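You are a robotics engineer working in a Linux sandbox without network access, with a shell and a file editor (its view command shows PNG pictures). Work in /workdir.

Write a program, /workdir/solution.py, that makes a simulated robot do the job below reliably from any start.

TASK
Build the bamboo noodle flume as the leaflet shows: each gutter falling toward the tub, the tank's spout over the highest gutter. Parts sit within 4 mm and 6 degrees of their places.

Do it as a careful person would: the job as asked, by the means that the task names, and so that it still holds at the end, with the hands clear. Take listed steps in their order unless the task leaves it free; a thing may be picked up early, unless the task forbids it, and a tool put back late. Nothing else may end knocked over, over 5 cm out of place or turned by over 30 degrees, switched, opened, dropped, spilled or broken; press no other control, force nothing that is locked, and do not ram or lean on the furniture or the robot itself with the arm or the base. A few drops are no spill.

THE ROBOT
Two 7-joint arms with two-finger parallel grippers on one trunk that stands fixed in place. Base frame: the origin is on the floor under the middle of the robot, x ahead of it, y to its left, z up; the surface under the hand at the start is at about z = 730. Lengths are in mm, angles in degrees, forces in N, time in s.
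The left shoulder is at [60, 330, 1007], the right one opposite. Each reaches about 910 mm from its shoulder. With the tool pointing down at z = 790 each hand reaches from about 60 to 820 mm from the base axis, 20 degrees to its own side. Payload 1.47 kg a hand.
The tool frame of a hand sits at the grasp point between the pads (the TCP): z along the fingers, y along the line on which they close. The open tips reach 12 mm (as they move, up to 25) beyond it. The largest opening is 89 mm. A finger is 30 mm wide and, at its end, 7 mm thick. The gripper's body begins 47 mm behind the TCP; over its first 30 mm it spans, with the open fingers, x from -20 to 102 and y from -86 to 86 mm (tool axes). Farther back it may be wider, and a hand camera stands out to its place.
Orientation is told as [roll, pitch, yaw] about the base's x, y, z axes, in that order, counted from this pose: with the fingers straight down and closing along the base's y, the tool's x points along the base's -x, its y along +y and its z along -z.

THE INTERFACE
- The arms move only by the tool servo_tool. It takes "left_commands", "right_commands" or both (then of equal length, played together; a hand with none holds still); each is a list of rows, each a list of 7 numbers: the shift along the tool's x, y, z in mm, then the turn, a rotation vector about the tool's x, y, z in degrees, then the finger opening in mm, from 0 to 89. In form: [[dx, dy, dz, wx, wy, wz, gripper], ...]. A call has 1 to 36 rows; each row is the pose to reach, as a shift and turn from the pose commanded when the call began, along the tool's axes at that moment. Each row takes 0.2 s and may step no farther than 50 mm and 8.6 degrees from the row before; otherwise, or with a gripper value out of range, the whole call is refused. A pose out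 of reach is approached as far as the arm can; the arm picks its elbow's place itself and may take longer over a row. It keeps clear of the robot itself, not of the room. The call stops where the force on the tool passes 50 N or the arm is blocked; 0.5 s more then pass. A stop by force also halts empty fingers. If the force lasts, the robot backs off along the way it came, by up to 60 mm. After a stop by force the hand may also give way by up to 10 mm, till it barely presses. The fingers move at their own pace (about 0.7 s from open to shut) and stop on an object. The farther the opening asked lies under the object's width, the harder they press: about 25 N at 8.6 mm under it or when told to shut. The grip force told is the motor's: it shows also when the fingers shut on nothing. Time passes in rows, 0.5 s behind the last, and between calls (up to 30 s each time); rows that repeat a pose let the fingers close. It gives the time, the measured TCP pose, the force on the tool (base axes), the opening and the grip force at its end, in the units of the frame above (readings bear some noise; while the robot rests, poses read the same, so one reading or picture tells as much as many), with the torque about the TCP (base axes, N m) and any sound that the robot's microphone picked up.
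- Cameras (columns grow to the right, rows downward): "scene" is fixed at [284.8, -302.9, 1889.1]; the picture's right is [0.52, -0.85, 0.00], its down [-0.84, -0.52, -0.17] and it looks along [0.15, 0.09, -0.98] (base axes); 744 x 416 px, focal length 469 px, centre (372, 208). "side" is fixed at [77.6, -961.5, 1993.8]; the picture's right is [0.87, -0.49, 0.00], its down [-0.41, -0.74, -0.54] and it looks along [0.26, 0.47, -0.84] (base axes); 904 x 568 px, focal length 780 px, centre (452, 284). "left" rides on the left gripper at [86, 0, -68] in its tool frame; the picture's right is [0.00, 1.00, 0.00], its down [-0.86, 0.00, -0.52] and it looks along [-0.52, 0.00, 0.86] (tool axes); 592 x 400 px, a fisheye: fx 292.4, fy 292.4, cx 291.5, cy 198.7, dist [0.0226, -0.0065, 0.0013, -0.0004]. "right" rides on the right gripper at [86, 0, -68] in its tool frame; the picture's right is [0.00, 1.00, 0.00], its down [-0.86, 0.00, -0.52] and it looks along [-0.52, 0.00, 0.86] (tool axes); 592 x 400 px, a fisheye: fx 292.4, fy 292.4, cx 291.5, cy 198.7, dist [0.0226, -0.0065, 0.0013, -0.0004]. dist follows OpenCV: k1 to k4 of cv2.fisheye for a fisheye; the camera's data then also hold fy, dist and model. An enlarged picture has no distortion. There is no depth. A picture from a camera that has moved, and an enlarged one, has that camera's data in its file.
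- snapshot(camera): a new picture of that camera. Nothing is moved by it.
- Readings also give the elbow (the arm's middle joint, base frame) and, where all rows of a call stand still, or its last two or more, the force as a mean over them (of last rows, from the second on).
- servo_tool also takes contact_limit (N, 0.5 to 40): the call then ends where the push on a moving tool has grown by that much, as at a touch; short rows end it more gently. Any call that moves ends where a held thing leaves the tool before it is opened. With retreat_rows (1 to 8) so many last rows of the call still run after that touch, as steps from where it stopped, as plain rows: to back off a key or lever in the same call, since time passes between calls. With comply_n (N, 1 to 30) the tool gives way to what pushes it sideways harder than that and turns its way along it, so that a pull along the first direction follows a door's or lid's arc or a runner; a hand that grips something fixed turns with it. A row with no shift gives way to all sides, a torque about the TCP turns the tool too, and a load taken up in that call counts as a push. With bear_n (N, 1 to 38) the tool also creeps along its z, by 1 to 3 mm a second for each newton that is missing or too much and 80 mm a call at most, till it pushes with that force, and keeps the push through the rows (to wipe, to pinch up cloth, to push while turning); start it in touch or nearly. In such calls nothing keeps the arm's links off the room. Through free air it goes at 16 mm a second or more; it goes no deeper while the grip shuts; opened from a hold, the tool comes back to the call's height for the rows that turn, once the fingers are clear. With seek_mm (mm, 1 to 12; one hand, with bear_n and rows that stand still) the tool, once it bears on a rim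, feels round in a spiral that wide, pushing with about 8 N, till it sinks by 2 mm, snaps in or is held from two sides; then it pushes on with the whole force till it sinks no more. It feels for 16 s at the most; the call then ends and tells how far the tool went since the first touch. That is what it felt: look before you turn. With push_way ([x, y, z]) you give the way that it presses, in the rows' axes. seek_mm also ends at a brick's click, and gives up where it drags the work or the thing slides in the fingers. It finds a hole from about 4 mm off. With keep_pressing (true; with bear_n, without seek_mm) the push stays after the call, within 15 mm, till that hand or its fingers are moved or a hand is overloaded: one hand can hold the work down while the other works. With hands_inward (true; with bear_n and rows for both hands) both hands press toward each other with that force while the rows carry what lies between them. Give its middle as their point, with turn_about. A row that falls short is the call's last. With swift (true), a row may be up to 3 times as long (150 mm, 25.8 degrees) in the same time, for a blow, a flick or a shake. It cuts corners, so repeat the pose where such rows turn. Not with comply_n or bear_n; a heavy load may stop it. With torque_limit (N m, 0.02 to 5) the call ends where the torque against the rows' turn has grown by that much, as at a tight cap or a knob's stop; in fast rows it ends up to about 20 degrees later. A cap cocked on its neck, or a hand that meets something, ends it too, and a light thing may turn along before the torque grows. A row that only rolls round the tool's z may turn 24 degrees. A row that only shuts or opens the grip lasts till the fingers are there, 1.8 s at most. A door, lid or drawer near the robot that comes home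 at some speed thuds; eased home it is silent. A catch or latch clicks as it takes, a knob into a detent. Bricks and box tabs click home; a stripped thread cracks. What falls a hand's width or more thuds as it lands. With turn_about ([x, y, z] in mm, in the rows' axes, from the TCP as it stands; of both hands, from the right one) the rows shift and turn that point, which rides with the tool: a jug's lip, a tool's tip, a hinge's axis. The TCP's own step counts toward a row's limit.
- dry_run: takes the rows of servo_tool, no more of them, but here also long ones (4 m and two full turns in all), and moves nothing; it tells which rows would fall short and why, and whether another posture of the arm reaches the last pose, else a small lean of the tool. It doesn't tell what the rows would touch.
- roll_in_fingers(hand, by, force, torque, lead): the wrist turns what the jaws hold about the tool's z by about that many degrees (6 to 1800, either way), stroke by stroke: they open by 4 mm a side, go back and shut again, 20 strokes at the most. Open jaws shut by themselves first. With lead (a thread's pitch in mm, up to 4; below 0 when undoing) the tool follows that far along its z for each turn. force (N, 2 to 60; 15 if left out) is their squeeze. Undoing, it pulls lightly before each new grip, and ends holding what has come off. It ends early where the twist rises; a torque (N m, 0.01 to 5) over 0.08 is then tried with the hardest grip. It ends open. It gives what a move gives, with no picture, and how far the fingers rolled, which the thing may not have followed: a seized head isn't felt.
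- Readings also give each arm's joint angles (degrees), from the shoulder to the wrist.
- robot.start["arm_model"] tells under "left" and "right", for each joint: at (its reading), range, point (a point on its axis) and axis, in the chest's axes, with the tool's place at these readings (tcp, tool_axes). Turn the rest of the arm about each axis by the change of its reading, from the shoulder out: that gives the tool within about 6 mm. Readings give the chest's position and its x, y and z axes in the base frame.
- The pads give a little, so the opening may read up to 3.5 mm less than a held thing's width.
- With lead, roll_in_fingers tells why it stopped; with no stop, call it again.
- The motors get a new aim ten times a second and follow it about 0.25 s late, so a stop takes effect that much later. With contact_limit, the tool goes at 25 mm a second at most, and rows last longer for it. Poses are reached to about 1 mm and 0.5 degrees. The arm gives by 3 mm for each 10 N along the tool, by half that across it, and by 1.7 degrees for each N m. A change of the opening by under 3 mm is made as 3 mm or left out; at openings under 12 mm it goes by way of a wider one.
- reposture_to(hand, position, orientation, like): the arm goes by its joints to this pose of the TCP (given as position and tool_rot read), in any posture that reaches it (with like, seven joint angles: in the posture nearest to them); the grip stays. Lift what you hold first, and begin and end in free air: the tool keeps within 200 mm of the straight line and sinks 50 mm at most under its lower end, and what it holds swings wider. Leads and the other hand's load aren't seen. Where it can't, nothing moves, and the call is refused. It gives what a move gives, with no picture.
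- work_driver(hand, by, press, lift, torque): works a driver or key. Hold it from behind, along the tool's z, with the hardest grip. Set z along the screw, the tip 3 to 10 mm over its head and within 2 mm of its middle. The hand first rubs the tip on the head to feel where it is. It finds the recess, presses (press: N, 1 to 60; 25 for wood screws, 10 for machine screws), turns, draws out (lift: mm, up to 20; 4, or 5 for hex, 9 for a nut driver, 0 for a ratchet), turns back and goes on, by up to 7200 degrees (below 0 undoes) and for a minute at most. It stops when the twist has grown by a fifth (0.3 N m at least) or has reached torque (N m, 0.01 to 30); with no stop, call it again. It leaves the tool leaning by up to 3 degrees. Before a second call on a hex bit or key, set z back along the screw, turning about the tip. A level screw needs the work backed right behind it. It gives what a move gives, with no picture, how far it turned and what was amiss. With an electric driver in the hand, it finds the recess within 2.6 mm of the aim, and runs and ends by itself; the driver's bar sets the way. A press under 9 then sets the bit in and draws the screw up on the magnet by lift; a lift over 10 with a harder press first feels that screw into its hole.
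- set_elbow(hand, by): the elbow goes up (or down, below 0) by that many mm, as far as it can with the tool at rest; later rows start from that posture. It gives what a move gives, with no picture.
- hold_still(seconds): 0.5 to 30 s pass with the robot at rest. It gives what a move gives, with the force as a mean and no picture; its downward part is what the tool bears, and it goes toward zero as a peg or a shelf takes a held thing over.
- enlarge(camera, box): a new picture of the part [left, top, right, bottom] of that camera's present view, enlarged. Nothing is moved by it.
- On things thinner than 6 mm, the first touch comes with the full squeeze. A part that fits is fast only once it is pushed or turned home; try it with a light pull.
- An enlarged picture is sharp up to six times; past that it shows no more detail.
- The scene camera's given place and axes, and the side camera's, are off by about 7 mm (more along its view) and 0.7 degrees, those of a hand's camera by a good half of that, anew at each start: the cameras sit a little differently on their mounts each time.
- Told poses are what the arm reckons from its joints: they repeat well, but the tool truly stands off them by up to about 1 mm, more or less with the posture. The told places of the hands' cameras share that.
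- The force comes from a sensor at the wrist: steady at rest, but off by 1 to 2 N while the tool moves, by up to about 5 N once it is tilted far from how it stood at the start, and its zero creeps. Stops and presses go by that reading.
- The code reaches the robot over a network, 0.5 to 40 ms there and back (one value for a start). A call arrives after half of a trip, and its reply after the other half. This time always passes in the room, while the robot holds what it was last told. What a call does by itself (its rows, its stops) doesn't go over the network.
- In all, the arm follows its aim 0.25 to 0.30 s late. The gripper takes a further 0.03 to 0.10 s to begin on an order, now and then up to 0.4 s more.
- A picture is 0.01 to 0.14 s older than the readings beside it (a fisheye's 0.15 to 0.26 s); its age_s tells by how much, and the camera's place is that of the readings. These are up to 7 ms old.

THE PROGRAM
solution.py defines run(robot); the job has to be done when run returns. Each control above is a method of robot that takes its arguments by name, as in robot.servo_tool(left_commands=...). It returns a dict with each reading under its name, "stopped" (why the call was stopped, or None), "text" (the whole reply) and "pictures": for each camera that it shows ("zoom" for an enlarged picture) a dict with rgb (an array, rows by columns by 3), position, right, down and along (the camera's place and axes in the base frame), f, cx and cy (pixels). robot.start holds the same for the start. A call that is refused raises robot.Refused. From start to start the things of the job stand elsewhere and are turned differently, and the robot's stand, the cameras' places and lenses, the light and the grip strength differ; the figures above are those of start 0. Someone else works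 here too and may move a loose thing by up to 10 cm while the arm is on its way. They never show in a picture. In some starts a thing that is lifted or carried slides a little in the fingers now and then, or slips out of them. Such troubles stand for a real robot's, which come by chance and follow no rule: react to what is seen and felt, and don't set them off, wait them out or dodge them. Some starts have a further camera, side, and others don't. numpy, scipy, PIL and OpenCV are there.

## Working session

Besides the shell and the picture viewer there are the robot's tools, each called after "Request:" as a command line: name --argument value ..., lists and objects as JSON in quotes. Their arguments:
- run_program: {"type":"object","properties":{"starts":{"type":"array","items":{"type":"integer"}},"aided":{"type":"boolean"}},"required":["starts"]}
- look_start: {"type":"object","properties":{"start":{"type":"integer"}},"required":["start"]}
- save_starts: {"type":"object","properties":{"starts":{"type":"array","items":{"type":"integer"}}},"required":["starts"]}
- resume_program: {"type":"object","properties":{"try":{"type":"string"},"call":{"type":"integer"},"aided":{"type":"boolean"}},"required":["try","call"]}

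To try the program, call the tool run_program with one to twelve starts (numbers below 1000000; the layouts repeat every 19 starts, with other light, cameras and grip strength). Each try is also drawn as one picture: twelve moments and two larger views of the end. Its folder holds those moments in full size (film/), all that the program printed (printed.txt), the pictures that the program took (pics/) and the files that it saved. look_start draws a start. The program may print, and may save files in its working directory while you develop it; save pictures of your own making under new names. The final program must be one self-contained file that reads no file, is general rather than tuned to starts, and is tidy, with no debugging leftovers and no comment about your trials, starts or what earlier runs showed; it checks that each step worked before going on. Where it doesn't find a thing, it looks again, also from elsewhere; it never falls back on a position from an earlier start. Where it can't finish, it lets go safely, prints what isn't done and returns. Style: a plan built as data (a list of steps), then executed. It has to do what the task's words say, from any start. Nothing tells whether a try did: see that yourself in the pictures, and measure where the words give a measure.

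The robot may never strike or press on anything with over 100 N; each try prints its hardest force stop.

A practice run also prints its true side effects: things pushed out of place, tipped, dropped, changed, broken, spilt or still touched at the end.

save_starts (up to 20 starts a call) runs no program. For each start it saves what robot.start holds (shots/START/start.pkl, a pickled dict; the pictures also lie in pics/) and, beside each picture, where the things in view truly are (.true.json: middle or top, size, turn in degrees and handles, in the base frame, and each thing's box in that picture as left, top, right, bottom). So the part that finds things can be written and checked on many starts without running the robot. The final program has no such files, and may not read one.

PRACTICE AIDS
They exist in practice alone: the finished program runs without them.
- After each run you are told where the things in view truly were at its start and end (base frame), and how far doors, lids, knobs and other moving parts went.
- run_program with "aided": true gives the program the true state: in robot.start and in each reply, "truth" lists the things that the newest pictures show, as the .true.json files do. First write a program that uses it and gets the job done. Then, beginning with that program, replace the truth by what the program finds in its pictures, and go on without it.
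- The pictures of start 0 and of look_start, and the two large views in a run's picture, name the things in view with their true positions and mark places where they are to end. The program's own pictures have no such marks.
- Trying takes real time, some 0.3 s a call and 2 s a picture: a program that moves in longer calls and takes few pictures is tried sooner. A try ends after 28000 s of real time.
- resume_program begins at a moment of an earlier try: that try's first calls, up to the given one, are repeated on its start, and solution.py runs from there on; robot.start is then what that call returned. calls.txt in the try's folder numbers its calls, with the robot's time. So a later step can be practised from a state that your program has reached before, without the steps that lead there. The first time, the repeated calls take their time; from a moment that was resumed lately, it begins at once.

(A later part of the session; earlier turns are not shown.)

Request:
run_program --starts '[62,63,64,65,66,67,68,69,70,71,72,73]' --aided true

```text
start 62: the program ran to its end; ended at 1134 s after 753 calls; force stops 0; side effects: none; picture: runs/020_start62/film.png
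truly, at the start (base frame, mm): flume board middle [537.0, -250.0, 740.0], turned -90.0 degrees; tank post middle [408.0, -63.0, 817.0], turned -89.0 degrees; long post middle [410.0, -342.0, 801.0], turned -89.0 degrees; long post middle [409.0, -174.0, 801.0], turned -89.0 degrees; medium post middle [536.0, -750.0, 778.0], turned 100.0 degrees; medium post middle [409.0, -230.0, 785.0], turned -89.0 degrees; short post middle [501.0, 109.0, 762.0], turned -154.0 degrees; short post middle [654.0, -336.0, 762.0], turned 61.0 degrees; bamboo gutter middle [298.0, -22.0, 752.0], turned -87.0 degrees; bamboo gutter middle [344.0, -225.0, 752.0], turned -91.0 degrees; bamboo gutter middle [313.0, -475.0, 752.0], turned -88.0 degrees; bamboo tank middle [597.0, 197.0, 770.0], turned -12.0 degrees; tank lid middle [442.0, 203.0, 743.0], turned 61.0 degrees; noodle tub middle [721.0, -657.0, 749.0], turned 158.0 degrees; straining basket middle [421.0, -707.0, 752.0], turned 146.0 degrees; dipping cup middle [375.0, 63.0, 758.0], turned 70.0 degrees
truly, at the end (base frame, mm): flume board middle [537.0, -250.0, 740.0], turned -90.0 degrees; tank post middle [560.0, 25.0, 817.0], turned -69.0 degrees; long post middle [561.0, -129.0, 801.0], turned -69.0 degrees; long post middle [560.0, -49.0, 801.0], turned -80.0 degrees; medium post middle [561.0, -189.0, 785.0], turned -132.0 degrees; medium post middle [559.0, -269.0, 785.0], turned -99.0 degrees; short post middle [561.0, -409.0, 769.0], turned 56.0 degrees; short post middle [560.0, -329.0, 769.0], turned 122.0 degrees; bamboo gutter middle [560.0, -368.0, 812.0], turned -90.0 degrees; bamboo gutter middle [560.0, -89.0, 876.0], turned -90.0 degrees; bamboo gutter middle [560.0, -228.0, 844.0], turned -90.0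 degrees; bamboo tank middle [560.0, 10.0, 926.0], turned -90.0 degrees; tank lid middle [560.0, 25.0, 972.0], turned 50.0 degrees; noodle tub middle [559.0, -491.0, 762.0], turned 137.0 degrees; straining basket middle [561.0, -488.0, 772.0], turned 178.0 degrees; dipping cup middle [494.0, -159.0, 771.0], turned 30.0 degrees
post 4: the medium post slipped out of the fingers
The flume is built.

start 63: the simulator could not run this start; take another

start 64: the program ran to its end; ended at 1086 s after 713 calls; force stops 0; side effects: none; picture: runs/020_start64/film.png
truly, at the start (base frame, mm): flume board middle [637.0, -300.0, 740.0], turned -90.0 degrees; tank post middle [515.0, -124.0, 817.0], turned -91.0 degrees; long post middle [510.0, -404.0, 801.0], turned -91.0 degrees; long post middle [513.0, -236.0, 801.0], turned -91.0 degrees; medium post middle [571.0, -681.0, 778.0], turned -148.0 degrees; medium post middle [508.0, -579.0, 778.0], turned -24.0 degrees; short post middle [509.0, -50.0, 762.0], turned 142.0 degrees; short post middle [770.0, -461.0, 762.0], turned -55.0 degrees; bamboo gutter middle [434.0, -101.0, 752.0], turned -90.0 degrees; bamboo gutter middle [402.0, -290.0, 752.0], turned -98.0 degrees; bamboo gutter middle [410.0, -472.0, 752.0], turned -79.0 degrees; bamboo tank middle [574.0, 189.0, 770.0], turned 85.0 degrees; tank lid middle [513.0, 82.0, 743.0], turned -38.0 degrees; noodle tub middle [730.0, -700.0, 749.0], turned 165.0 degrees; straining basket middle [542.0, -789.0, 752.0], turned -1.0 degrees; dipping cup middle [728.0, 131.0, 758.0], turned -82.0 degrees
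truly, at the end (base frame, mm): flume board middle [637.0, -300.0, 740.0], turned -90.0 degrees; tank post middle [660.0, -25.0, 817.0], turned -81.0 degrees; long post middle [660.0, -179.0, 801.0], turned -71.0 degrees; long post middle [660.0, -99.0, 801.0], turned -51.0 degrees; medium post middle [660.0, -239.0, 785.0], turned -48.0 degrees; medium post middle [660.0, -319.0, 785.0], turned 7.0 degrees; short post middle [660.0, -459.0, 769.0], turned 22.0 degrees; short post middle [660.0, -379.0, 769.0], turned 26.0 degrees; bamboo gutter middle [661.0, -418.0, 812.0], turned -90.0 degrees; bamboo gutter middle [660.0, -138.0, 876.0], turned -90.0 degrees; bamboo gutter middle [661.0, -277.0, 844.0], turned -90.0 degrees; bamboo tank middle [660.0, -40.0, 926.0], turned -90.0 degrees; tank lid middle [660.0, -24.0, 972.0], turned -48.0 degrees; noodle tub middle [660.0, -541.0, 762.0], turned -156.0 degrees; straining basket middle [661.0, -540.0, 772.0], turned 28.0 degrees; dipping cup middle [594.0, -209.0, 771.0], turned -121.0 degrees
The flume is built.

start 65: the program ran to its end; ended at 1108 s after 706 calls; force stops 0; side effects: none; picture: runs/020_start65/film.png
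truly, at the start (base frame, mm): flume board middle [587.0, -150.0, 740.0], turned -90.0 degrees; tank post middle [444.0, 32.0, 817.0], turned -89.0 degrees; long post middle [451.0, -248.0, 801.0], turned -89.0 degrees; long post middle [447.0, -80.0, 801.0], turned -89.0 degrees; medium post middle [452.0, -304.0, 785.0], turned -89.0 degrees; medium post middle [448.0, -136.0, 785.0], turned -89.0 degrees; short post middle [728.0, 66.0, 762.0], turned 128.0 degrees; short post middle [449.0, -192.0, 769.0], turned -89.0 degrees; bamboo gutter middle [353.0, 51.0, 752.0], turned -94.0 degrees; bamboo gutter middle [359.0, -163.0, 752.0], turned -96.0 degrees; bamboo gutter middle [347.0, -343.0, 752.0], turned -93.0 degrees; bamboo tank middle [703.0, 284.0, 770.0], turned 85.0 degrees; tank lid middle [382.0, 221.0, 743.0], turned 61.0 degrees; noodle tub middle [815.0, -527.0, 749.0], turned -65.0 degrees; straining basket middle [399.0, -584.0, 752.0], turned -112.0 degrees; dipping cup middle [513.0, 211.0, 758.0], turned 107.0 degrees
truly, at the end (base frame, mm): flume board middle [587.0, -150.0, 740.0], turned -90.0 degrees; tank post middle [610.0, 125.0, 817.0], turned -69.0 degrees; long post middle [611.0, -29.0, 801.0], turned -59.0 degrees; long post middle [610.0, 51.0, 801.0], turned -98.0 degrees; medium post middle [611.0, -169.0, 785.0], turned -69.0 degrees; medium post middle [611.0, -89.0, 785.0], turned -99.0 degrees; short post middle [610.0, -309.0, 769.0], turned 157.0 degrees; short post middle [610.0, -229.0, 769.0], turned 41.0 degrees; bamboo gutter middle [610.0, -268.0, 812.0], turned -90.0 degrees; bamboo gutter middle [610.0, -128.0, 844.0], turned -90.0 degrees; bamboo gutter middle [611.0, 11.0, 876.0], turned -90.0 degrees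; bamboo tank middle [610.0, 110.0, 926.0], turned -90.0 degrees; tank lid middle [611.0, 125.0, 972.0], turned 60.0 degrees; noodle tub middle [609.0, -389.0, 762.0], turned 5.0 degrees; straining basket middle [610.0, -389.0, 772.0], turned -84.0 degrees; dipping cup middle [543.0, -199.0, 771.0], turned -163.0 degrees
The flume is built.

start 66: the simulator could not run this start; take another

start 67: the program ran to its end; ended at 1065 s after 703 calls; force stops 0; side effects: none; picture: runs/020_start67/film.png
truly, at the start (base frame, mm): flume board middle [529.0, -311.0, 740.0], turned -89.0 degrees; tank post middle [394.0, -116.0, 817.0], turned -91.0 degrees; long post middle [390.0, -396.0, 801.0], turned -91.0 degrees; long post middle [392.0, -228.0, 801.0], turned -91.0 degrees; medium post middle [728.0, -496.0, 778.0], turned -150.0 degrees; medium post middle [391.0, -284.0, 785.0], turned -91.0 degrees; short post middle [398.0, 144.0, 762.0], turned -115.0 degrees; short post middle [668.0, -485.0, 762.0], turned 174.0 degrees; bamboo gutter middle [347.0, -32.0, 752.0], turned -13.0 degrees; bamboo gutter middle [320.0, -355.0, 752.0], turned -88.0 degrees; bamboo gutter middle [306.0, -620.0, 752.0], turned -99.0 degrees; bamboo tank middle [504.0, 72.0, 770.0], turned -147.0 degrees; tank lid middle [537.0, 194.0, 743.0], turned -41.0 degrees; noodle tub middle [564.0, -771.0, 749.0], turned -134.0 degrees; straining basket middle [406.0, -686.0, 752.0], turned -89.0 degrees; dipping cup middle [354.0, 54.0, 758.0], turned -99.0 degrees
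truly, at the end (base frame, mm): flume board middle [529.0, -311.0, 740.0], turned -89.0 degrees; tank post middle [549.0, -36.0, 817.0], turned -90.0 degrees; long post middle [550.0, -110.0, 801.0], turned -30.0 degrees; long post middle [551.0, -189.0, 801.0], turned -140.0 degrees; medium post middle [552.0, -330.0, 785.0], turned -29.0 degrees; medium post middle [552.0, -250.0, 785.0], turned -90.0 degrees; short post middle [553.0, -390.0, 769.0], turned -97.0 degrees; short post middle [555.0, -470.0, 769.0], turned -164.0 degrees; bamboo gutter middle [552.0, -289.0, 844.0], turned -89.0 degrees; bamboo gutter middle [551.0, -149.0, 876.0], turned -89.0 degrees; bamboo gutter middle [554.0, -429.0, 812.0], turned -90.0 degrees; bamboo tank middle [549.0, -50.0, 926.0], turned -89.0 degrees; tank lid middle [549.0, -35.0, 972.0], turned -59.0 degrees; noodle tub middle [555.0, -550.0, 762.0], turned -114.0 degrees; straining basket middle [556.0, -550.0, 772.0], turned -69.0 degrees; dipping cup middle [486.0, -222.0, 771.0], turned 121.0 degrees
The flume is built.

start 68: the simulator could not run this start; take another

start 69: the simulator could not run this start; take another

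start 70: the simulator could not run this start; take another

start 71: the program ran to its end; ended at 1229 s after 782 calls; force stops 0; side effects: none; picture: runs/020_start71/film.png
truly, at the start (base frame, mm): flume board middle [588.0, -94.0, 740.0], turned -90.0 degrees; tank post middle [447.0, 102.0, 817.0], turned -87.0 degrees; long post middle [462.0, -178.0, 801.0], turned -87.0 degrees; long post middle [453.0, -10.0, 801.0], turned -87.0 degrees; medium post middle [443.0, -604.0, 778.0], turned 49.0 degrees; medium post middle [710.0, 76.0, 778.0], turned 144.0 degrees; short post middle [450.0, 46.0, 769.0], turned -87.0 degrees; short post middle [459.0, -122.0, 769.0], turned -87.0 degrees; bamboo gutter middle [367.0, 152.0, 752.0], turned -89.0 degrees; bamboo gutter middle [363.0, -75.0, 752.0], turned -100.0 degrees; bamboo gutter middle [354.0, -342.0, 752.0], turned -89.0 degrees; bamboo tank middle [525.0, 338.0, 770.0], turned 90.0 degrees; tank lid middle [544.0, 436.0, 743.0], turned 113.0 degrees; noodle tub middle [818.0, -524.0, 749.0], turned 60.0 degrees; straining basket middle [623.0, -527.0, 752.0], turned 176.0 degrees; dipping cup middle [448.0, 211.0, 758.0], turned -93.0 degrees
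truly, at the end (base frame, mm): flume board middle [588.0, -94.0, 740.0], turned -90.0 degrees; tank post middle [612.0, 182.0, 817.0], turned -68.0 degrees; long post middle [611.0, 27.0, 801.0], turned -67.0 degrees; long post middle [613.0, 107.0, 801.0], turned -108.0 degrees; medium post middle [611.0, -33.0, 785.0], turned 109.0 degrees; medium post middle [610.0, -113.0, 785.0], turned 124.0 degrees; short post middle [610.0, -173.0, 769.0], turned -99.0 degrees; short post middle [609.0, -252.0, 769.0], turned -38.0 degrees; bamboo gutter middle [610.0, -212.0, 812.0], turned -90.0 degrees; bamboo gutter middle [611.0, -72.0, 844.0], turned -90.0 degrees; bamboo gutter middle [612.0, 68.0, 876.0], turned -90.0 degrees; bamboo tank middle [613.0, 167.0, 926.0], turned -91.0 degrees; tank lid middle [614.0, 181.0, 972.0], turned 92.0 degrees; noodle tub middle [609.0, -335.0, 762.0], turned 32.0 degrees; straining basket middle [609.0, -335.0, 772.0], turned -175.0 degrees; dipping cup middle [545.0, -2.0, 771.0], turned -163.0 degrees
highest gutter: the gutter wasn't where it had been
The flume is built.

start 72: the program ran to its end; ended at 1070 s after 715 calls; force stops 0; side effects: none; picture: runs/020_start72/film.png
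truly, at the start (base frame, mm): flume board middle [637.0, -300.0, 740.0], turned -90.0 degrees; tank post middle [514.0, -124.0, 817.0], turned -92.0 degrees; long post middle [502.0, -404.0, 801.0], turned -92.0 degrees; long post middle [509.0, -236.0, 801.0], turned -92.0 degrees; medium post middle [745.0, -299.0, 778.0], turned -88.0 degrees; medium post middle [371.0, -346.0, 778.0], turned 88.0 degrees; short post middle [635.0, 124.0, 762.0], turned 64.0 degrees; short post middle [505.0, -348.0, 769.0], turned -92.0 degrees; bamboo gutter middle [417.0, -114.0, 752.0], turned -86.0 degrees; bamboo gutter middle [435.0, -318.0, 752.0], turned -91.0 degrees; bamboo gutter middle [411.0, -529.0, 752.0], turned -93.0 degrees; bamboo tank middle [716.0, 119.0, 770.0], turned 124.0 degrees; tank lid middle [517.0, 54.0, 743.0], turned -107.0 degrees; noodle tub middle [629.0, -702.0, 749.0], turned 148.0 degrees; straining basket middle [445.0, -757.0, 752.0], turned 17.0 degrees; dipping cup middle [417.0, 58.0, 758.0], turned 179.0 degrees
truly, at the end (base frame, mm): flume board middle [637.0, -300.0, 740.0], turned -90.0 degrees; tank post middle [660.0, -25.0, 817.0], turned -83.0 degrees; long post middle [660.0, -179.0, 801.0], turned -73.0 degrees; long post middle [660.0, -99.0, 801.0], turned -53.0 degrees; medium post middle [660.0, -239.0, 785.0], turned -18.0 degrees; medium post middle [660.0, -319.0, 785.0], turned 87.0 degrees; short post middle [661.0, -459.0, 769.0], turned 104.0 degrees; short post middle [660.0, -379.0, 769.0], turned -152.0 degrees; bamboo gutter middle [660.0, -279.0, 844.0], turned -90.0 degrees; bamboo gutter middle [660.0, -139.0, 876.0], turned -90.0 degrees; bamboo gutter middle [660.0, -418.0, 812.0], turned -90.0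 degrees; bamboo tank middle [660.0, -39.0, 926.0], turned -90.0 degrees; tank lid middle [660.0, -24.0, 972.0], turned -118.0 degrees; noodle tub middle [659.0, -541.0, 762.0], turned 158.0 degrees; straining basket middle [660.0, -541.0, 772.0], turned 47.0 degrees; dipping cup middle [593.0, -209.0, 771.0], turned 106.0 degrees
The flume is built.

start 73: the program ran to its end; ended at 1084 s after 705 calls; force stops 0; side effects: none; picture: runs/020_start73/film.png
truly, at the start (base frame, mm): flume board middle [587.0, -150.0, 740.0], turned -90.0 degrees; tank post middle [449.0, 4.0, 817.0], turned -93.0 degrees; long post middle [435.0, -276.0, 801.0], turned -93.0 degrees; long post middle [444.0, -108.0, 801.0], turned -93.0 degrees; medium post middle [433.0, -332.0, 785.0], turned -93.0 degrees; medium post middle [466.0, 96.0, 778.0], turned -7.0 degrees; short post middle [446.0, -52.0, 769.0], turned -93.0 degrees; short post middle [702.0, -307.0, 762.0], turned 24.0 degrees; bamboo gutter middle [369.0, 41.0, 752.0], turned -90.0 degrees; bamboo gutter middle [349.0, -156.0, 752.0], turned -93.0 degrees; bamboo gutter middle [360.0, -371.0, 752.0], turned -93.0 degrees; bamboo tank middle [658.0, 262.0, 770.0], turned -55.0 degrees; tank lid middle [426.0, 219.0, 743.0], turned -60.0 degrees; noodle tub middle [670.0, -646.0, 749.0], turned -174.0 degrees; straining basket middle [476.0, -577.0, 752.0], turned 125.0 degrees; dipping cup middle [518.0, 226.0, 758.0], turned 149.0 degrees
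truly, at the end (base frame, mm): flume board middle [587.0, -150.0, 740.0], turned -90.0 degrees; tank post middle [610.0, 125.0, 817.0], turned -73.0 degrees; long post middle [610.0, -29.0, 801.0], turned -139.0 degrees; long post middle [610.0, 51.0, 801.0], turned -103.0 degrees; medium post middle [610.0, -169.0, 785.0], turned -73.0 degrees; medium post middle [610.0, -89.0, 785.0], turned 13.0 degrees; short post middle [610.0, -310.0, 769.0], turned 148.0 degrees; short post middle [610.0, -229.0, 769.0], turned 94.0 degrees; bamboo gutter middle [610.0, -269.0, 812.0], turned -90.0 degrees; bamboo gutter middle [610.0, -128.0, 844.0], turned -90.0 degrees; bamboo gutter middle [611.0, 12.0, 876.0], turned -90.0 degrees; bamboo tank middle [611.0, 110.0, 926.0], turned -86.0 degrees; tank lid middle [610.0, 124.0, 972.0], turned -60.0 degrees; noodle tub middle [611.0, -391.0, 762.0], turned -146.0 degrees; straining basket middle [610.0, -391.0, 772.0], turned 156.0 degrees; dipping cup middle [542.0, -199.0, 771.0], turned 79.0 degrees
The flume is built.
```

```bash
cd /workdir; ls; ls runs | tail -20; wc -l src/*.py; python3 w/odd.py 020 guess | head -60
```

```text
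pics
runs
shots
solution.py
src
start0
w
017_start52
017_start57
017_start58
017_start59
017_start60
017_start61
018_start61
019_start61
020_start62
020_start63
020_start64
020_start65
020_start66
020_start67
020_start68
020_start69
020_start70
020_start71
020_start72
020_start73
  474 src/1_shapes.py
  336 src/2_vision.py
  171 src/3_world.py
  465 src/4_hand.py
  573 src/5_job.py
 2019 total
== 020_start62
 143 verify basket 0.96 [-1.9 1.0 1.5] [0.1 0.0 0.0]
 267   robot: stopped in row 7 (right hand): the held thing left the tool; the commanded pose is now the measured one
 267 SLIP <medium post [542.5 -605.6 810.5] y33.9 t0> (541,-604,889 h-6 l10 r-0)
 279 found <medium post [540.2 -652.1 730.0] y0.0 t0>
 286 scrutiny <medium post [540.0 -652.0 730.4] y-0.0 t0> 0.97
 286 TROUBLE post 4 the medium post slipped out of the fingers
 741 verify lowest gutter 0.97 [3.7 -6.1 -8.9] [-7.3 0.2 0.3]
 753 real 2179.18 cpu 92.49
   elbows 3
== 020_start63
   elbows 1
== 020_start64
 393   robot: right hand out of reach, approached as far as the arm can: row 1
 393 elbow right 107.23 61.48 [-158.0 62.0 135.0 126.0 -48.0 96.0 44.0] [-173.0 51.0 138.0 128.0 -38.0 86.0 35.0] [0.4 0.0 0.2]
 393 UNFOLD right [-173.0 51.0 138.0 128.0 -38.0 86.0 35.0]
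 536 board 0.00 [0.0 -0.0 -0.0]
 697 verify middle gutter 0.99 [-1.7 1.9 3.4] [1.7 -0.1 0.1]
 705 verify lowest gutter 0.98 [-0.5 1.4 2.5] [1.3 0.0 0.2]
 713 real 2171.28 cpu 92.99
   elbows 5
== 020_start65
 690 verify middle gutter 0.97 [1.7 -2.8 -4.0] [-4.5 -0.1 0.1]
 706 real 2111.92 cpu 86.32
   elbows 7
== 020_start66
   elbows 1
== 020_start67
 703 real 2065.81 cpu 82.87
   elbows 3
== 020_start68
   elbows 1
== 020_start69
   elbows 1
== 020_start70
   elbows 1
== 020_start71
  91 load tub 0.97 foot [4.4 -0.5 -6.8] rot [-0.2 4.6 0.2] 7.70
 275 board 0.98 [1.3 3.1 0.1]
 421 load gutter 0.99 foot [0.5 2.0 0.7] rot [4.2 -0.0 -0.1] 43.20
 495 absent <gutter [353.0 -344.0 729.8] y-89.1 t0> 0.26
 507   robot: left hand out of reach, approached as far as the arm can: row 1
 507 elbow left 120.02 63.79 [-154.0 65.0 135.0 125.0 -50.0 100.0 46.0] [-172.0 51.0 137.0 127.0 -38.0 87.0 35.0] [-0.1 0.2 -0.5]
 507 UNFOLD left [-172.0 51.0 137.0 127.0 -38.0 87.0 35.0]
 513 found <gutter [381.4 -264.5 730.0] y-91.1 t0>
 520 scrutiny <gutter [383.1 -262.8 730.5] y-91.1 t1> 0.96
 520 TROUBLE highest gutter the gutter wasn't where it had been
 553 load gutter 0.99 foot [0.2 3.2 0.2] rot [4.8 0.1 0.4] 43.50
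 614   robot: left hand out of reach, approached as far as the arm can: row 1
 614 elbow left 106.33 61.37 [-159.0 62.0 135.0 126.0 -47.0 96.0 44.0] [-173.0 51.0 138.0 127.0 -37.0 86.0 34.0] [0.1 -0.2 -0.3]
 614 UNFOLD left [-173.0 51.0 138.0 127.0 -37.0 86.0 34.0]
 761 board 0.99 [1.6 2.9 0.2]
 762 verify middle gutter 0.97 [2.7 -2.9 -4.3] [-4.2 -0.3 0.5]
 770 verify lowest gutter 0.96 [5.1 -6.1 -8.9] [-8.4 -0.0 0.5]
 782 real 2211.81 cpu 93.88
   elbows 5
== 020_start72
 520 plan tank left 8.14 True (723,110,804 h-101 l40 r0) (660,-28,960 h45 l40 r0) tank
 660 board 1.00 [1.2 -3.1 -0.2]
 699 verify middle gutter 0.96 [4.3 -5.4 -6.9] [-7.7 -0.1 1.0]
```

```bash
cd /workdir; grep -n -i "tank" runs/020_start73/log.txt | grep -v "tank post" | head -40; cat runs/020_start73/printed.txt | head -20
```

```text
12:  64 found <tank [650.2 274.8 730.0] y-54.9 t0>
246: 507 confirm <tank [650.1 274.6 730.1] y-55.1 t0> 0.99 [-0.2 -0.1 0.1]
247: 507 plan tank left 0.14 True (650,275,799 h5 l-0 r0) (611,124,955 h-30 l-0 r0) tank
249: 513 confirm <tank [650.0 274.2 730.1] y-55.1 t0> 0.99 [-0.0 -0.5 -0.0]
252: 519 load tank 0.98 foot [0.1 1.0 0.3] rot [0.0 -0.1 -0.2] 54.00
254: 523 load tank 0.99 foot [-0.9 -0.0 -0.2] rot [0.0 -0.1 0.1] 54.00
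257: 526 lowered tank 1.42 [0.6 0.1] (0, 0)
259: 528 load tank 0.90 foot [-0.2 -0.0 -0.6] rot [-0.2 -0.4 -0.0] 53.60
262: 533 verify tank 0.99 [0.1 -0.3 0.4] [-0.0 0.1 4.0]
The flume is built.
```

```bash
cd /workdir; cat src/5_job.py
```

```text
# ---------------------------------------------------------------------------------------------
# The job
# ---------------------------------------------------------------------------------------------

# seat: the part's origin in the board's frame; entry: how far above the seat it meets what takes
# it; drop: how far above the seat it is let go; needs: the steps that it rests on or overlaps.
Step = namedtuple("Step", "name kind seat entry drop needs")


def post_step(number, kind):
    seat = (POST_XS[number - 1], FLUME_Y, HOLE_FLOOR)
    return Step(f"post {number}", kind, seat, BOARD_TOP - HOLE_FLOOR, 0, ())


def shoulder_of(post):
    return HOLE_FLOOR + SHAPES[post].height - PEG


def gutter_step(name, number, post, *overlapped):
    seat = (np.mean(POST_XS[number - 1:number + 1]), FLUME_Y, shoulder_of(post))
    return Step(name, "gutter", seat, PEG, 0, (f"post {number}", f"post {number + 1}", *overlapped))


TANK_SEAT = (POST_XS[6], FLUME_Y, shoulder_of("tank post"))
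STEPS = [
    Step("tub", "tub", (TUB_X, FLUME_Y, RECESS_FLOOR), BOARD_TOP - RECESS_FLOOR, 0, ()),
    Step("basket", "basket", (TUB_X, FLUME_Y, RECESS_FLOOR + 7.3), 30, 4, ("tub",)),
    post_step(7, "tank post"),
    post_step(6, "long post"),
    post_step(5, "long post"),
    post_step(4, "medium post"),
    post_step(3, "medium post"),
    post_step(2, "short post"),
    post_step(1, "short post"),
    gutter_step("lowest gutter", 1, "short post"),
    gutter_step("middle gutter", 3, "medium post", "lowest gutter"),
    gutter_step("highest gutter", 5, "long post", "middle gutter"),
    Step("tank", "tank", TANK_SEAT, PEG, 0, ("post 7", "highest gutter")),
    Step("lid", "lid", np.add(TANK_SEAT, [0, 0, 73]), 7, 0, ("tank",)),
    Step("first cup", "cup", (CUP_XS[1], CUP_Y, RECESS_FLOOR), BOARD_TOP - RECESS_FLOOR, 0, ()),
    Step("second cup", "cup", (CUP_XS[0], CUP_Y, RECESS_FLOOR), BOARD_TOP - RECESS_FLOOR, 0, ()),
]

SURVEY = {"right": [(370, -700), (630, -700), (630, -450), (630, -200), (370, -200), (370, -450)],
          "left": [(370, 300), (370, 50), (630, 50), (630, 300)]}
SURVEY_HEIGHT = 1050.0
PATCHES = lattice([400, -780], [700, 400], 300)
MOST_TRIES = 16
NUDGES = [(0, 0), (0, 0), *(1.6 * rays(4, -45)[[0, 2, 1, 3], :2]), (0, 0)]


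def misfit(thing, goal):
    """How far (mm) and by what angle a thing is off a pose; a round thing's spin doesn't count."""
    axes = (2, 0) if thing.shape.period else (2,)
    return (np.linalg.norm(thing.middle - goal.out(thing.shape.height / 2 * EZ)),
            max(angle_between(thing.pose.R[:, k], goal.R[:, k]) for k in axes))


def sits_at(thing, goal, leeway=1.0):
    shift, angle = misfit(thing, goal)
    return shift < 3.2 * leeway and angle < 4.5 * leeway


class Job:
    def __init__(self, robot):
        self.world = World()
        self.hands = [Hand(robot, "left"), Hand(robot, "right")]
        self.done = {}                              # step name: the part in its place
        self.doubted = set()                        # done steps whose parts may have been knocked
        self.tries = Counter()
        self.shunned = {step.name: [] for step in STEPS}    # the grasps that have failed in each

    def use(self, hand):
        """Gets the other hand out of this one's way, and this one out of a cramped posture."""
        for other in self.hands:
            if other is not hand or hand.is_wound_up:
                other.park(self.world.relief())
        return hand

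    # Looking

    def sweep(self, shift=(0, 0)):
        views = []
        for hand in self.hands:
            self.use(hand).opening = 89.0
            for spot in np.add(SURVEY[hand.side], shift):
                goal = hand.within_reach(Pose([*spot, SURVEY_HEIGHT], attitude(0, 30)))
                hand.travel(goal, self.world.relief(), SURVEY_HEIGHT - 30)
                views.append(hand.look())
        return views

    def calibration_views(self, hand):
        """Near views of the board with the hand turned to either side and leaning."""
        board, views = self.world.board.pose, []
        centre = board.out([np.clip(board.into(hand.shoulder)[0], -220, 220), 0, 0])
        for back, left, heading, lean in ((20, -60, -80, 0), (20, 0, 0, 0), (20, 60, 80, 0), (50, 0, 0, 30)):
            goal = hand.within_reach(Pose(centre + [-back, left, 225], attitude(heading, lean)))
            goal = goal.at_height(max(goal.p[2], hand.clear_height(goal, self.world.relief(), 30)))
            self.use(hand).travel(hand.within_reach(goal), self.world.relief(), TABLE + TALLEST_PART + 25)
            views.append(hand.look())
        return views

    def calibrate(self, views, relief):
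        """Calibrates each camera on its own, as the arms needn't agree on where the board is."""
        board = self.world.board
        a, b = [calibrate(hand.mount, [v for v in views if v.mount is hand.mount], board.pose, relief)
                for hand in self.hands]
        board.pose = Pose((a.p + b.p) / 2, spin(bearing(a.R[:, 0] + b.R[:, 0])))
        note("mounts", *[hand.mount for hand in self.hands], board, a.p - b.p, bearing((b.R.T @ a.R)[:, 0]))  # DEV

    def survey(self):
        world, views = self.world, []
        for hand in self.hands:
            hand.unfold()
        for shift in ((0, 0), (90, 120), (-40, -120)):
            views += self.sweep(shift)
            world.take_stock(views, ("board", "leaflet"))
            if not world.missing().keys() & {"board", "leaflet"}:
                break
        if world.board is None:
            raise Trouble("the board is nowhere to be seen")
        near = [view for hand in self.hands[::-1] for view in self.calibration_views(hand)]
        self.calibrate(views + near, Relief([]))
        world.take_stock(views + near[3::4])
        self.calibrate(views + near, world.relief(world.board))
        if world.missing().keys() - set(FITTINGS):
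            world.take_stock(views + near + self.sweep((90, 120)))

    def move_over(self, point, hand=None, distance=230, aside=0, slant=0):
        """Aims a camera at a point from above: the given hand's, or that which gets there best."""
        relief = self.world.relief()
        options = [(h.viewpoint(point, relief, distance, aside, slant), h)
                   for h in ([hand] if hand else self.hands)]
        (_, tool), hand = min(options, key=lambda option: option[0][0] + 0.5 * option[1].parked)
        self.use(hand).travel(tool, relief)
        if hand.opening < 89:
            hand.set_opening(89)
        return hand

    def scrutinize(self, thing):
        """Settles how a part lies by enlarged views from two sides; returns whether it is there."""
        hand, views, shape = None, [], thing.shape
        for aside in (-50, 50):
            hand = self.move_over(thing.middle, hand, 200, aside, slant=25)
            views.append(hand.look(np.vstack([thing.hull, ring(shape.radius, 0) + thing.middle])))
        for fallen in (thing.tilt > 15, False):
            starts = [pose for pose in shape.lookalikes(thing.pose, fallen)
                      if pose.out(shape.cloud)[:, 2].min() > TABLE - 12] or [thing.pose]
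            quality, seen = best_fit(thing.kind, starts, views, self.world.relief(thing),
                                     tumbling(shape, thing.pose.R), 8)
            note("scrutiny", seen, quality)  # DEV
            thing.pose = seen.pose
        if thing.ends_in_doubt and Thing(thing.kind, thing.pose * GUTTER_TWIN).tilt < 2.5:
            thing.pose = thing.pose * GUTTER_TWIN
        if thing.tilt < 2.5:
            thing.pose = Pose(thing.pose.p, spin(bearing(thing.pose.R[:, 0])))
        return quality > 0.6

    def seek(self, views, centre):
        """Adds the missing parts that the views show around a spot, standing or fallen."""
        phantoms = {kind: [] for kind in SHAPES}
        for thing in self.world.discover(views, centre - 230, centre + 230, fallen_too=True):
            guess, earlier = thing.pose, phantoms[thing.kind]
            if len(earlier) > 2 or any(sits_at(thing, pose) for pose in earlier):
                self.world.things.remove(thing)
            elif thing.kind not in FITTINGS and not self.scrutinize(thing):
                self.world.things.remove(thing)
                earlier.append(guess)

    def search(self, kind, sweep_shift=(0, 0)):
        """Looks for a missing part: where it was, from above and from the sides, then all over."""
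        world, views = self.world, []
        centre, wanted = world.last_seen.get(kind, world.board.pose.p)[:2], world.missing()[kind]
        for shift, aside in (((0, 0), 0), ((0, 90), -40), ((0, -90), 40), ((-80, 0), 0), ((80, 0), 0)):
            point = np.array([*(centre + shift), TABLE + 40])
            views.append(self.move_over(point, distance=300, aside=aside).look())
            world.forget_absent(views[-1])
            if len(views) in (3, 5):
                self.seek(views, centre)
                if world.missing()[kind] < wanted:
                    return
        views += self.sweep(sweep_shift)
        for patch in sorted(PATCHES, key=lambda patch: np.linalg.norm(patch - centre)):
            if world.missing()[kind] >= wanted:
                self.seek(views, patch)

    def check_surroundings(self, view):
        """Finds again the parts that someone has moved; the plan is then made anew."""
        absent = self.world.forget_absent(view)
        for thing in absent:
            if self.world.missing()[thing.kind]:
                self.search(thing.kind)
        if absent:
            raise Moved(f"the {absent[0].kind} wasn't where it had been")

    def find_again(self, thing):
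        self.world.forget(thing)
        self.search(thing.kind)

    def relocate(self, thing):
        """Learns how a part has come to lie, near its expected pose or elsewhere."""
        if not self.scrutinize(thing):
            self.find_again(thing)

    def look_anew(self, kind):
        """Seeks the missing parts of a kind with fresh views, or else the loose ones."""
        if self.world.missing()[kind]:
            self.search(kind, (90, 120))
        else:
            for thing in self.world.loose(kind):
                self.find_again(thing)

    def confirm(self, thing, hand):
        """Refines a loose part's pose from an enlarged view."""
        starts = thing.shape.lookalikes(thing.pose)
        ways = (tumbling(thing.shape, thing.pose.R, 5) if thing.tilt > 0.1
                else np.vstack([sliding(thing.shape, 5), motions([2 * EZ])]))
        views = [hand.look(thing.hull)]
        quality, seen = best_fit(thing.kind, starts, views, self.world.relief(thing), ways, 7)
        note("confirm", seen, quality, seen.pose.p - thing.pose.p)  # DEV
        if quality < 0.6:
            self.find_again(thing)
            raise Moved(f"the {thing.kind} wasn't where it had been")
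        thing.pose = seen.pose

    def locate_board(self, hand):
        """Takes the board's pose from a near view, which cancels the arm's own errors there."""
        world, view = self.world, hand.look()
        if hand.load:
            view = view.without(hand.load.hull)
        known, relief = world.board.pose, world.relief(world.board, hand.load)
        about = np.array([*hand.tool.p[:2], TABLE + BOARD_TOP])
        ways, quality = motions([4 * EX, 4 * EY, 2 * EZ], [0.6 * EZ]), 0.5
        for reach, if_under in ((0, 1), (16, 0.75), (104, 0.45)):
            if not 0 < quality < if_under:
                return
            shifts = lattice([-reach, -reach, 0], [reach, reach, 0], 8)
            quality, seen = best_fit("board", map(known.shifted, shifts), [view], relief, ways, 8, about,
                                     least=14 + reach)
            note("board", quality, seen.pose.out(known.into(about)) - about)  # DEV
            if quality > (0.85 if reach else 0.75):
                world.set_board(seen.pose.at_height(TABLE))
                return

    def locate_load(self, hand):
        """Measures how the part sits in the fingers, where it may have slid or turned."""
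        thing, (x, y, z) = hand.load, hand.tool.R.T
        views = [hand.look(np.vstack([thing.hull, thing.hull - 15 * EZ]))]
        about, relief = hand.tool.out(10 * EZ), self.world.relief(thing)
        swing = min(6.0, np.degrees(5 / max(thing.shape.height, thing.shape.radius)))
        rolls = thing.kind == "gutter" or hand.grip.slope != 0
        turns = [swing * y, (5 if rolls else 0.7) * x] + [2 * z] * bool(thing.shape.period or rolls)
        ways = motions([3 * x, 1.5 * y, 3 * z], turns)
        quality, seen = best_fit(thing.kind, [thing.pose], views, relief, ways, 6, about)
        for pitches in ((0,), (-2 * swing, 2 * swing, -4 * swing, 4 * swing)):
            if quality > 0.9:
                break
            starts = [thing.pose.turned(turn(pitch * y + roll * x), about).shifted(-slide * EZ)
                      for pitch in pitches for slide in range(-5, 31, 5)
                      for roll in ((0, -10, 10, -20, 20) if rolls else (0,))]
            other = best_fit(thing.kind, starts, views, relief, ways, 6, about, least=25)
            if other[0] > max(quality + 0.08, 0.72):
                quality, seen = other
        note("load", thing.kind, quality, "foot", (seen.pose.p - thing.pose.p) @ spin(bearing(x)), "rot", Rotation.from_matrix(hand.tool.R.T @ seen.pose.R @ thing.pose.R.T @ hand.tool.R).as_rotvec(degrees=True), hand.gap)  # DEV
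        if quality > 0.6:
            hand.held, thing.pose = hand.tool.inverse() * seen.pose, seen.pose

    def look_at_seat(self, thing, step, hand):
        """Fits a part near its seat in an enlarged view; returns the quality and the fitted part."""
        self.locate_board(hand)
        goal, shape = self.world.board.pose * Pose(step.seat), thing.shape
        swing = min(4.0, np.degrees(4 / max(shape.height, shape.radius)))
        ways = motions(3.5 * np.eye(3), [swing * EX, swing * EY] + [2 * swing * EZ] * bool(shape.period))
        starts = [goal.shifted(z * EZ) for z in (0, step.entry / 2, step.entry)]
        quality, seen = best_fit(thing.kind, starts, [hand.look(thing.hull)], self.world.relief(thing), ways)
        note("verify", step.name, quality, goal.into(seen.middle) - thing.shape.height / 2 * EZ, Rotation.from_matrix(goal.R.T @ seen.pose.R).as_rotvec(degrees=True))  # DEV
        return quality, seen

    def verify(self, thing, step, hand=None):
        """Counts a step as done if its part is seen on the seat, and else learns where that is.
        The given hand first looks from where it stands."""
        world, seat = self.world, Pose(step.seat)
        for aside in (None, 0, 60, -60)[hand is None:]:
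            if aside is not None:
                hand = self.move_over(thing.pose.out(thing.shape.height * EZ), hand, 180, aside, slant=25)
            quality, seen = self.look_at_seat(thing, step, hand)
            if quality > 0.6 and sits_at(seen, world.board.pose * seat):
                break
        else:
            self.undo(step.name)
            thing.pose = seen.pose if quality > 0.6 else thing.pose
            self.relocate(thing)
            if thing not in world.things or not sits_at(thing, world.board.pose * seat, 1.2):
                raise Moved(f"the {thing.kind} isn't in its place")
        thing.seat, thing.pose = seat, world.board.pose * seat
        self.done[step.name] = thing

    # Handling

    def choose(self, things, goal, shunned, direct=True):
        """The best plan for one of the things. Where it is awkward or impossible to bring one
        straight to the goal, the plan may end on the table, where it can be gripped anew."""
        plans = [plan for thing in things if direct and not thing.ends_in_doubt
                 for plan in plan_moves(self.hands, thing, [goal], self.world.relief(thing), shunned)]
        if not any(plan.cost < 14 for plan in plans):
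            plans += [plan for thing in things for plan in self.relays(thing, goal, shunned)]
        return min(plans, key=lambda plan: plan.cost, default=None)

    def relays(self, thing, goal, shunned):
        """A few plans that leave a thing on the table: upright, where a hand can take it on to
        the goal, or else still lying, where a hand has the room to stand it up."""
        relief, plans = self.world.relief(thing), []
        cleared = self.world.relief(thing, *self.world.strays())
        for lying in (False, True)[:1 + (thing.tilt > 45)]:
            rests = self.world.resting_places(thing, thing.flat_attitude if lying else np.eye(3))
            for first in plan_moves(self.hands, thing, itertools.islice(rests, 120), relief, shunned):
                laid = Thing(thing.kind, first.goal)
                then = Pose([*laid.middle[:2], TABLE], goal.R) if lying else goal
                plans += [first._replace(cost=first.cost + onward.cost + 3 + 6 * lying, direct=False)
                          for onward in plan_moves(self.hands, laid, [then], cleared)]
                if len(plans) == 10:
                    break
            if any(plan.cost < 25 for plan in plans):
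                break
        return plans

    def take(self, plan):
        """Grips the part and lifts it a little."""
        hand, thing, grip = self.use(plan.hand), plan.thing, plan.grip
        tool = thing.pose * plan.grasp
        back = way_out(thing.pose, tool)
        hover = tool.shifted((grip.depth + 25) * back)
        hand.opening = grip.opening
        hand.travel(hover, self.world.relief(), careful=True)
        self.check_surroundings(hand.look())
        self.confirm(thing, hand)
        planned, tool = tool, thing.pose * plan.grasp
        if (np.linalg.norm(tool.p - planned.p) > 12 or not np.allclose(tool.R, planned.R, atol=0.3)
                or hand.crowding(tool.shifted(2 * EZ), (grip.width,), self.world.relief(thing)) == np.inf):
            raise Moved(f"the {thing.kind} wasn't where it had been")
        hand.settle(tool.shifted((grip.depth + 15) * back), np.zeros(3))
        if hand.feel(back * (back @ (tool.p - hand.tool.p)), 5, 5) and back @ (hand.tool.p - tool.p) > 3:
            hand.go(hover)
            raise Trouble(f"the fingers met something above the {thing.kind}")
        hand.set_opening(0)
        note("gap", hand.gap, hand.tool.p - tool.p)  # DEV
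        if not max(grip.least_gap, grip.width - 6) <= hand.gap <= grip.width + 5:
            hand.set_opening(grip.opening)
            hand.go(hover)
            raise Trouble(f"the fingers didn't close on the {thing.kind}")
        held = hand.tool.inverse() * thing.pose
        centred = (plan.grasp.inverse().p[1] - held.p[1]) * EY
        hand.load, hand.held, hand.grip = thing, held.shifted(centred), grip
        if hand.feel(22 * EZ, 12, 5):
            raise Trouble(f"the {thing.kind} is stuck")
        expected = thing.middle
        self.locate_load(hand)
        if (expected - thing.middle)[2] > 0.55 * grip.depth:
            raise Trouble(f"the {thing.kind} has slid to the fingertips")

    def goal_for_load(self, hand, goal):
        """The goal, spun to suit the way that the part now sits in the hand; None if none does."""
        cost, turned = best_spin(hand, hand.grip, hand.held.inverse(), hand.load.kind, goal,
                                 self.world.relief(hand.load))
        return goal * turned if cost < np.inf else None

    def set_down(self, hand, goal, entry=0.0, drop=0.0, on_board=False):
        """Brings the load over its goal, lines it up by eye and lowers it till it rests there."""
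        world, thing = self.world, hand.load
        seat = world.board.pose.inverse() * goal

        def height():
            return thing.pose.p[2] - goal.p[2] - drop

        hand.travel(goal.shifted((entry + 32) * EZ) * hand.held.inverse(), world.relief(thing), careful=True)
        self.locate_load(hand)
        for nudge in NUDGES:
            for _ in range(3):
                if on_board:
                    self.locate_board(hand)
                    goal = world.board.pose * seat
                shift, angle = misfit(thing, goal.at_height(thing.pose.p[2]))
                hand.settle(goal.shifted([*nudge, entry + 7]) * hand.held.inverse(), hand.held.p)
                if shift < 4 and angle < 3:
                    break
                self.locate_load(hand)
            hand.feel(-(height() + (0 if drop else 5)) * EZ, 5, 2)
            note("lowered", thing.kind, height(), (thing.pose.p - goal.p)[:2], nudge)  # DEV
            if 2 < height() < entry - 1 and not drop:
                hand.feel(-(height() + 4) * EZ, 10, 1.5)
                note("pressed", thing.kind, height(), (thing.pose.p - goal.p)[:2], nudge)  # DEV
            self.locate_load(hand)
            if height() < 2.8:
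                self.let_go(hand)
                thing.pose = goal.shifted((thing.pose.p - goal.p) * [1, 1, 0])
                return
            hand.rise(max(entry + 12 - drop - height(), 8))
            self.locate_load(hand)
        raise Trouble(f"the {thing.kind} doesn't go into its place")

    def let_go(self, hand):
        hand.load = None
        hand.set_opening(hand.grip.opening)
        hand.send(hand.between(hand.tool, hand.tool.shifted((hand.grip.depth + 16) * EZ), 8, 7.5))

    def put_aside(self, hand, origin):
        """Leaves the load where it came from, or else at a free spot, or else right below."""
        thing = hand.load
        places = itertools.islice(self.world.resting_places(thing), 60)
        if origin.R[2, 2] > 0.999 and origin.p[2] < TABLE + HOLE_FLOOR + 3:
            places = itertools.chain([origin], places)
        goals = filter(None, (self.goal_for_load(hand, place) for place in places))
        for goal in itertools.islice(goals, 3):
            try:
                self.set_down(hand, goal, BOARD_TOP - HOLE_FLOOR if goal.p[2] > TABLE + 4 else 0)
                return
            except Slipped:
                raise
            except Trouble as trouble:
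                print(f"Putting the {thing.kind} aside: {trouble}")
        hand.feel((TABLE - 5 - thing.hull[:, 2].min()) * EZ, 5, 4)
        self.let_go(hand)

    def move(self, plan, step=None):
        """Carries out a plan that ends on a step's seat, or on the table; the hand ends empty."""
        hand, thing, origin = plan.hand, plan.thing, plan.thing.pose
        try:
            try:
                self.take(plan)
                goal = self.goal_for_load(hand, plan.goal)
                if goal is None:
                    raise Trouble(f"the {thing.kind} sits badly in the fingers")
                if step:
                    self.set_down(hand, goal.shifted(-step.drop * EZ), step.entry, step.drop, True)
                else:
                    self.set_down(hand, goal)
            except Trouble as trouble:
                if not isinstance(trouble, (Moved, Slipped)):
                    self.doubt(hand.tool.p, 120)
                if hand.load and not isinstance(trouble, Slipped):
                    note("ASIDE", trouble)  # DEV
                    self.put_aside(hand, origin)
                raise
        except Slipped:
            note("SLIP", thing, hand.tool)  # DEV
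            hand.load = None
            self.doubt(thing.middle, 170)
            hand.rise(40)
            self.find_again(thing)
            raise

    # Going through the steps

    def options(self, step):
        """What may be moved for a step, as (parts, the step that they are for, whether they may go
        there now). Parts that lie on the board are in the way and come first; those that stand
        close to the wanted ones come last."""
        def aside(things):
            for thing in things:
                own = next(s for s in STEPS if s.kind == thing.kind and s.name not in self.done)
                if self.tries[own.name] < MOST_TRIES:
                    yield [thing], own, own is step and strays == [thing]

        strays, wanted = self.world.strays(), self.world.loose(step.kind)
        yield from aside(strays)
        yield wanted, step, True
        yield from aside(self.world.neighbours(wanted))

    def next_plan(self, step):
        """The next move for a step, and the step that the moved part is for. A part that stands is
        looked at from afar before the plan is final."""
        for things, purpose, direct in self.options(step):
            goal = self.world.board.pose * Pose(np.add(purpose.seat, purpose.drop * EZ))
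            plan = self.choose(things, goal, self.shunned[purpose.name], direct)
            self.tries[purpose.name] += plan is not None
            if plan and plan.thing.tilt < 15:
                self.check_surroundings(self.move_over(plan.thing.middle, plan.hand).look())
                self.confirm(plan.thing, plan.hand)
                plan = self.choose([plan.thing], goal, self.shunned[purpose.name], direct)
            if plan:
                return plan, purpose
        self.tries[step.name] += MOST_TRIES // 4
        self.look_anew(step.kind)
        raise Moved(f"no {step.kind} was seen where a hand could take it")

    def attempt(self, step):
        """Makes one move for a step, unless its part is there already, and checks the outcome."""
        for thing in self.world.loose(step.kind):
            if sits_at(thing, self.world.board.pose * Pose(step.seat)):
                self.tries[step.name] += 1
                self.verify(thing, step)
                return
        plan, purpose = self.next_plan(step)
        thing, tool = plan.thing, plan.thing.pose * plan.grasp
        if thing in self.world.strays():
            self.doubt(thing.middle, max(thing.shape.height / 2, thing.shape.radius) + 25)
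        note("plan", step.name, plan.hand.side, plan.cost, plan.direct, tool, plan.goal * plan.grasp, thing.kind)  # DEV
        try:
            self.move(plan, step if plan.direct else None)
        except Trouble as trouble:
            if not isinstance(trouble, (Moved, Slipped)):
                self.shunned[purpose.name].append((plan.hand, tool.R))
            raise
        if plan.direct:
            self.verify(thing, step, plan.hand)
        elif thing.tilt > 45:
            self.relocate(thing)

    def doubt(self, point, reach):
        """Notes that the placed parts around a point may have been knocked."""
        self.doubted |= {name for name, thing in self.done.items()
                         if np.hypot(*(thing.hull - point)[:, :2].T).min() < reach}

    def inspect(self, step):
        """Settles a doubt. A covered part can't be seen; it is judged by the part on top of it."""
        self.doubted.remove(step.name)
        if step.name in self.done and not self.world.is_covered(self.done[step.name]):
            self.verify(self.done[step.name], step)

    def undo(self, name):
        """Counts a step as not done, and with it those that need it."""
        if name in self.done:
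            self.done.pop(name).seat = None
            for step in STEPS:
                if name in step.needs:
                    self.undo(step.name)

    def work(self):
        """Settles the doubts from the top down, and does the open steps in their order."""
        while True:
            tasks = [(self.inspect, s) for s in STEPS[::-1] if s.name in self.doubted]
            tasks += [(self.attempt, s) for s in STEPS if s.name not in self.done
                      and self.tries[s.name] < MOST_TRIES and self.done.keys() >= set(s.needs)]
            if not tasks:
                return
            action, step = tasks[0]
            try:
                action(step)
            except Trouble as trouble:
                print(f"{step.name}: {trouble}")
                note("TROUBLE", step.name, trouble)  # DEV
                if not isinstance(trouble, (Moved, Slipped)):
                    self.clear_hands()

    def build(self):
        """Builds the flume and then looks it over, till a look finds nothing more to do."""
        self.survey()
        self.work()
        for _ in range(3):
            self.doubted, tries = set(self.done), self.tries.copy()
            self.work()
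            if self.tries == tries:
                return

    def clear_hands(self):
        for hand in self.hands:
            try:
                hand.park(self.world.relief())
            except Trouble as trouble:
                print(f"Parking: {trouble}")


def run(robot):
    job = Job(robot)
    try:
        job.build()
    except Trouble as trouble:
        print(f"Stopped: {trouble}")
    job.clear_hands()
    left = [step.name for step in STEPS if step.name not in job.done]
    print("Not done: " + ", ".join(left) if left else "The flume is built.")
```

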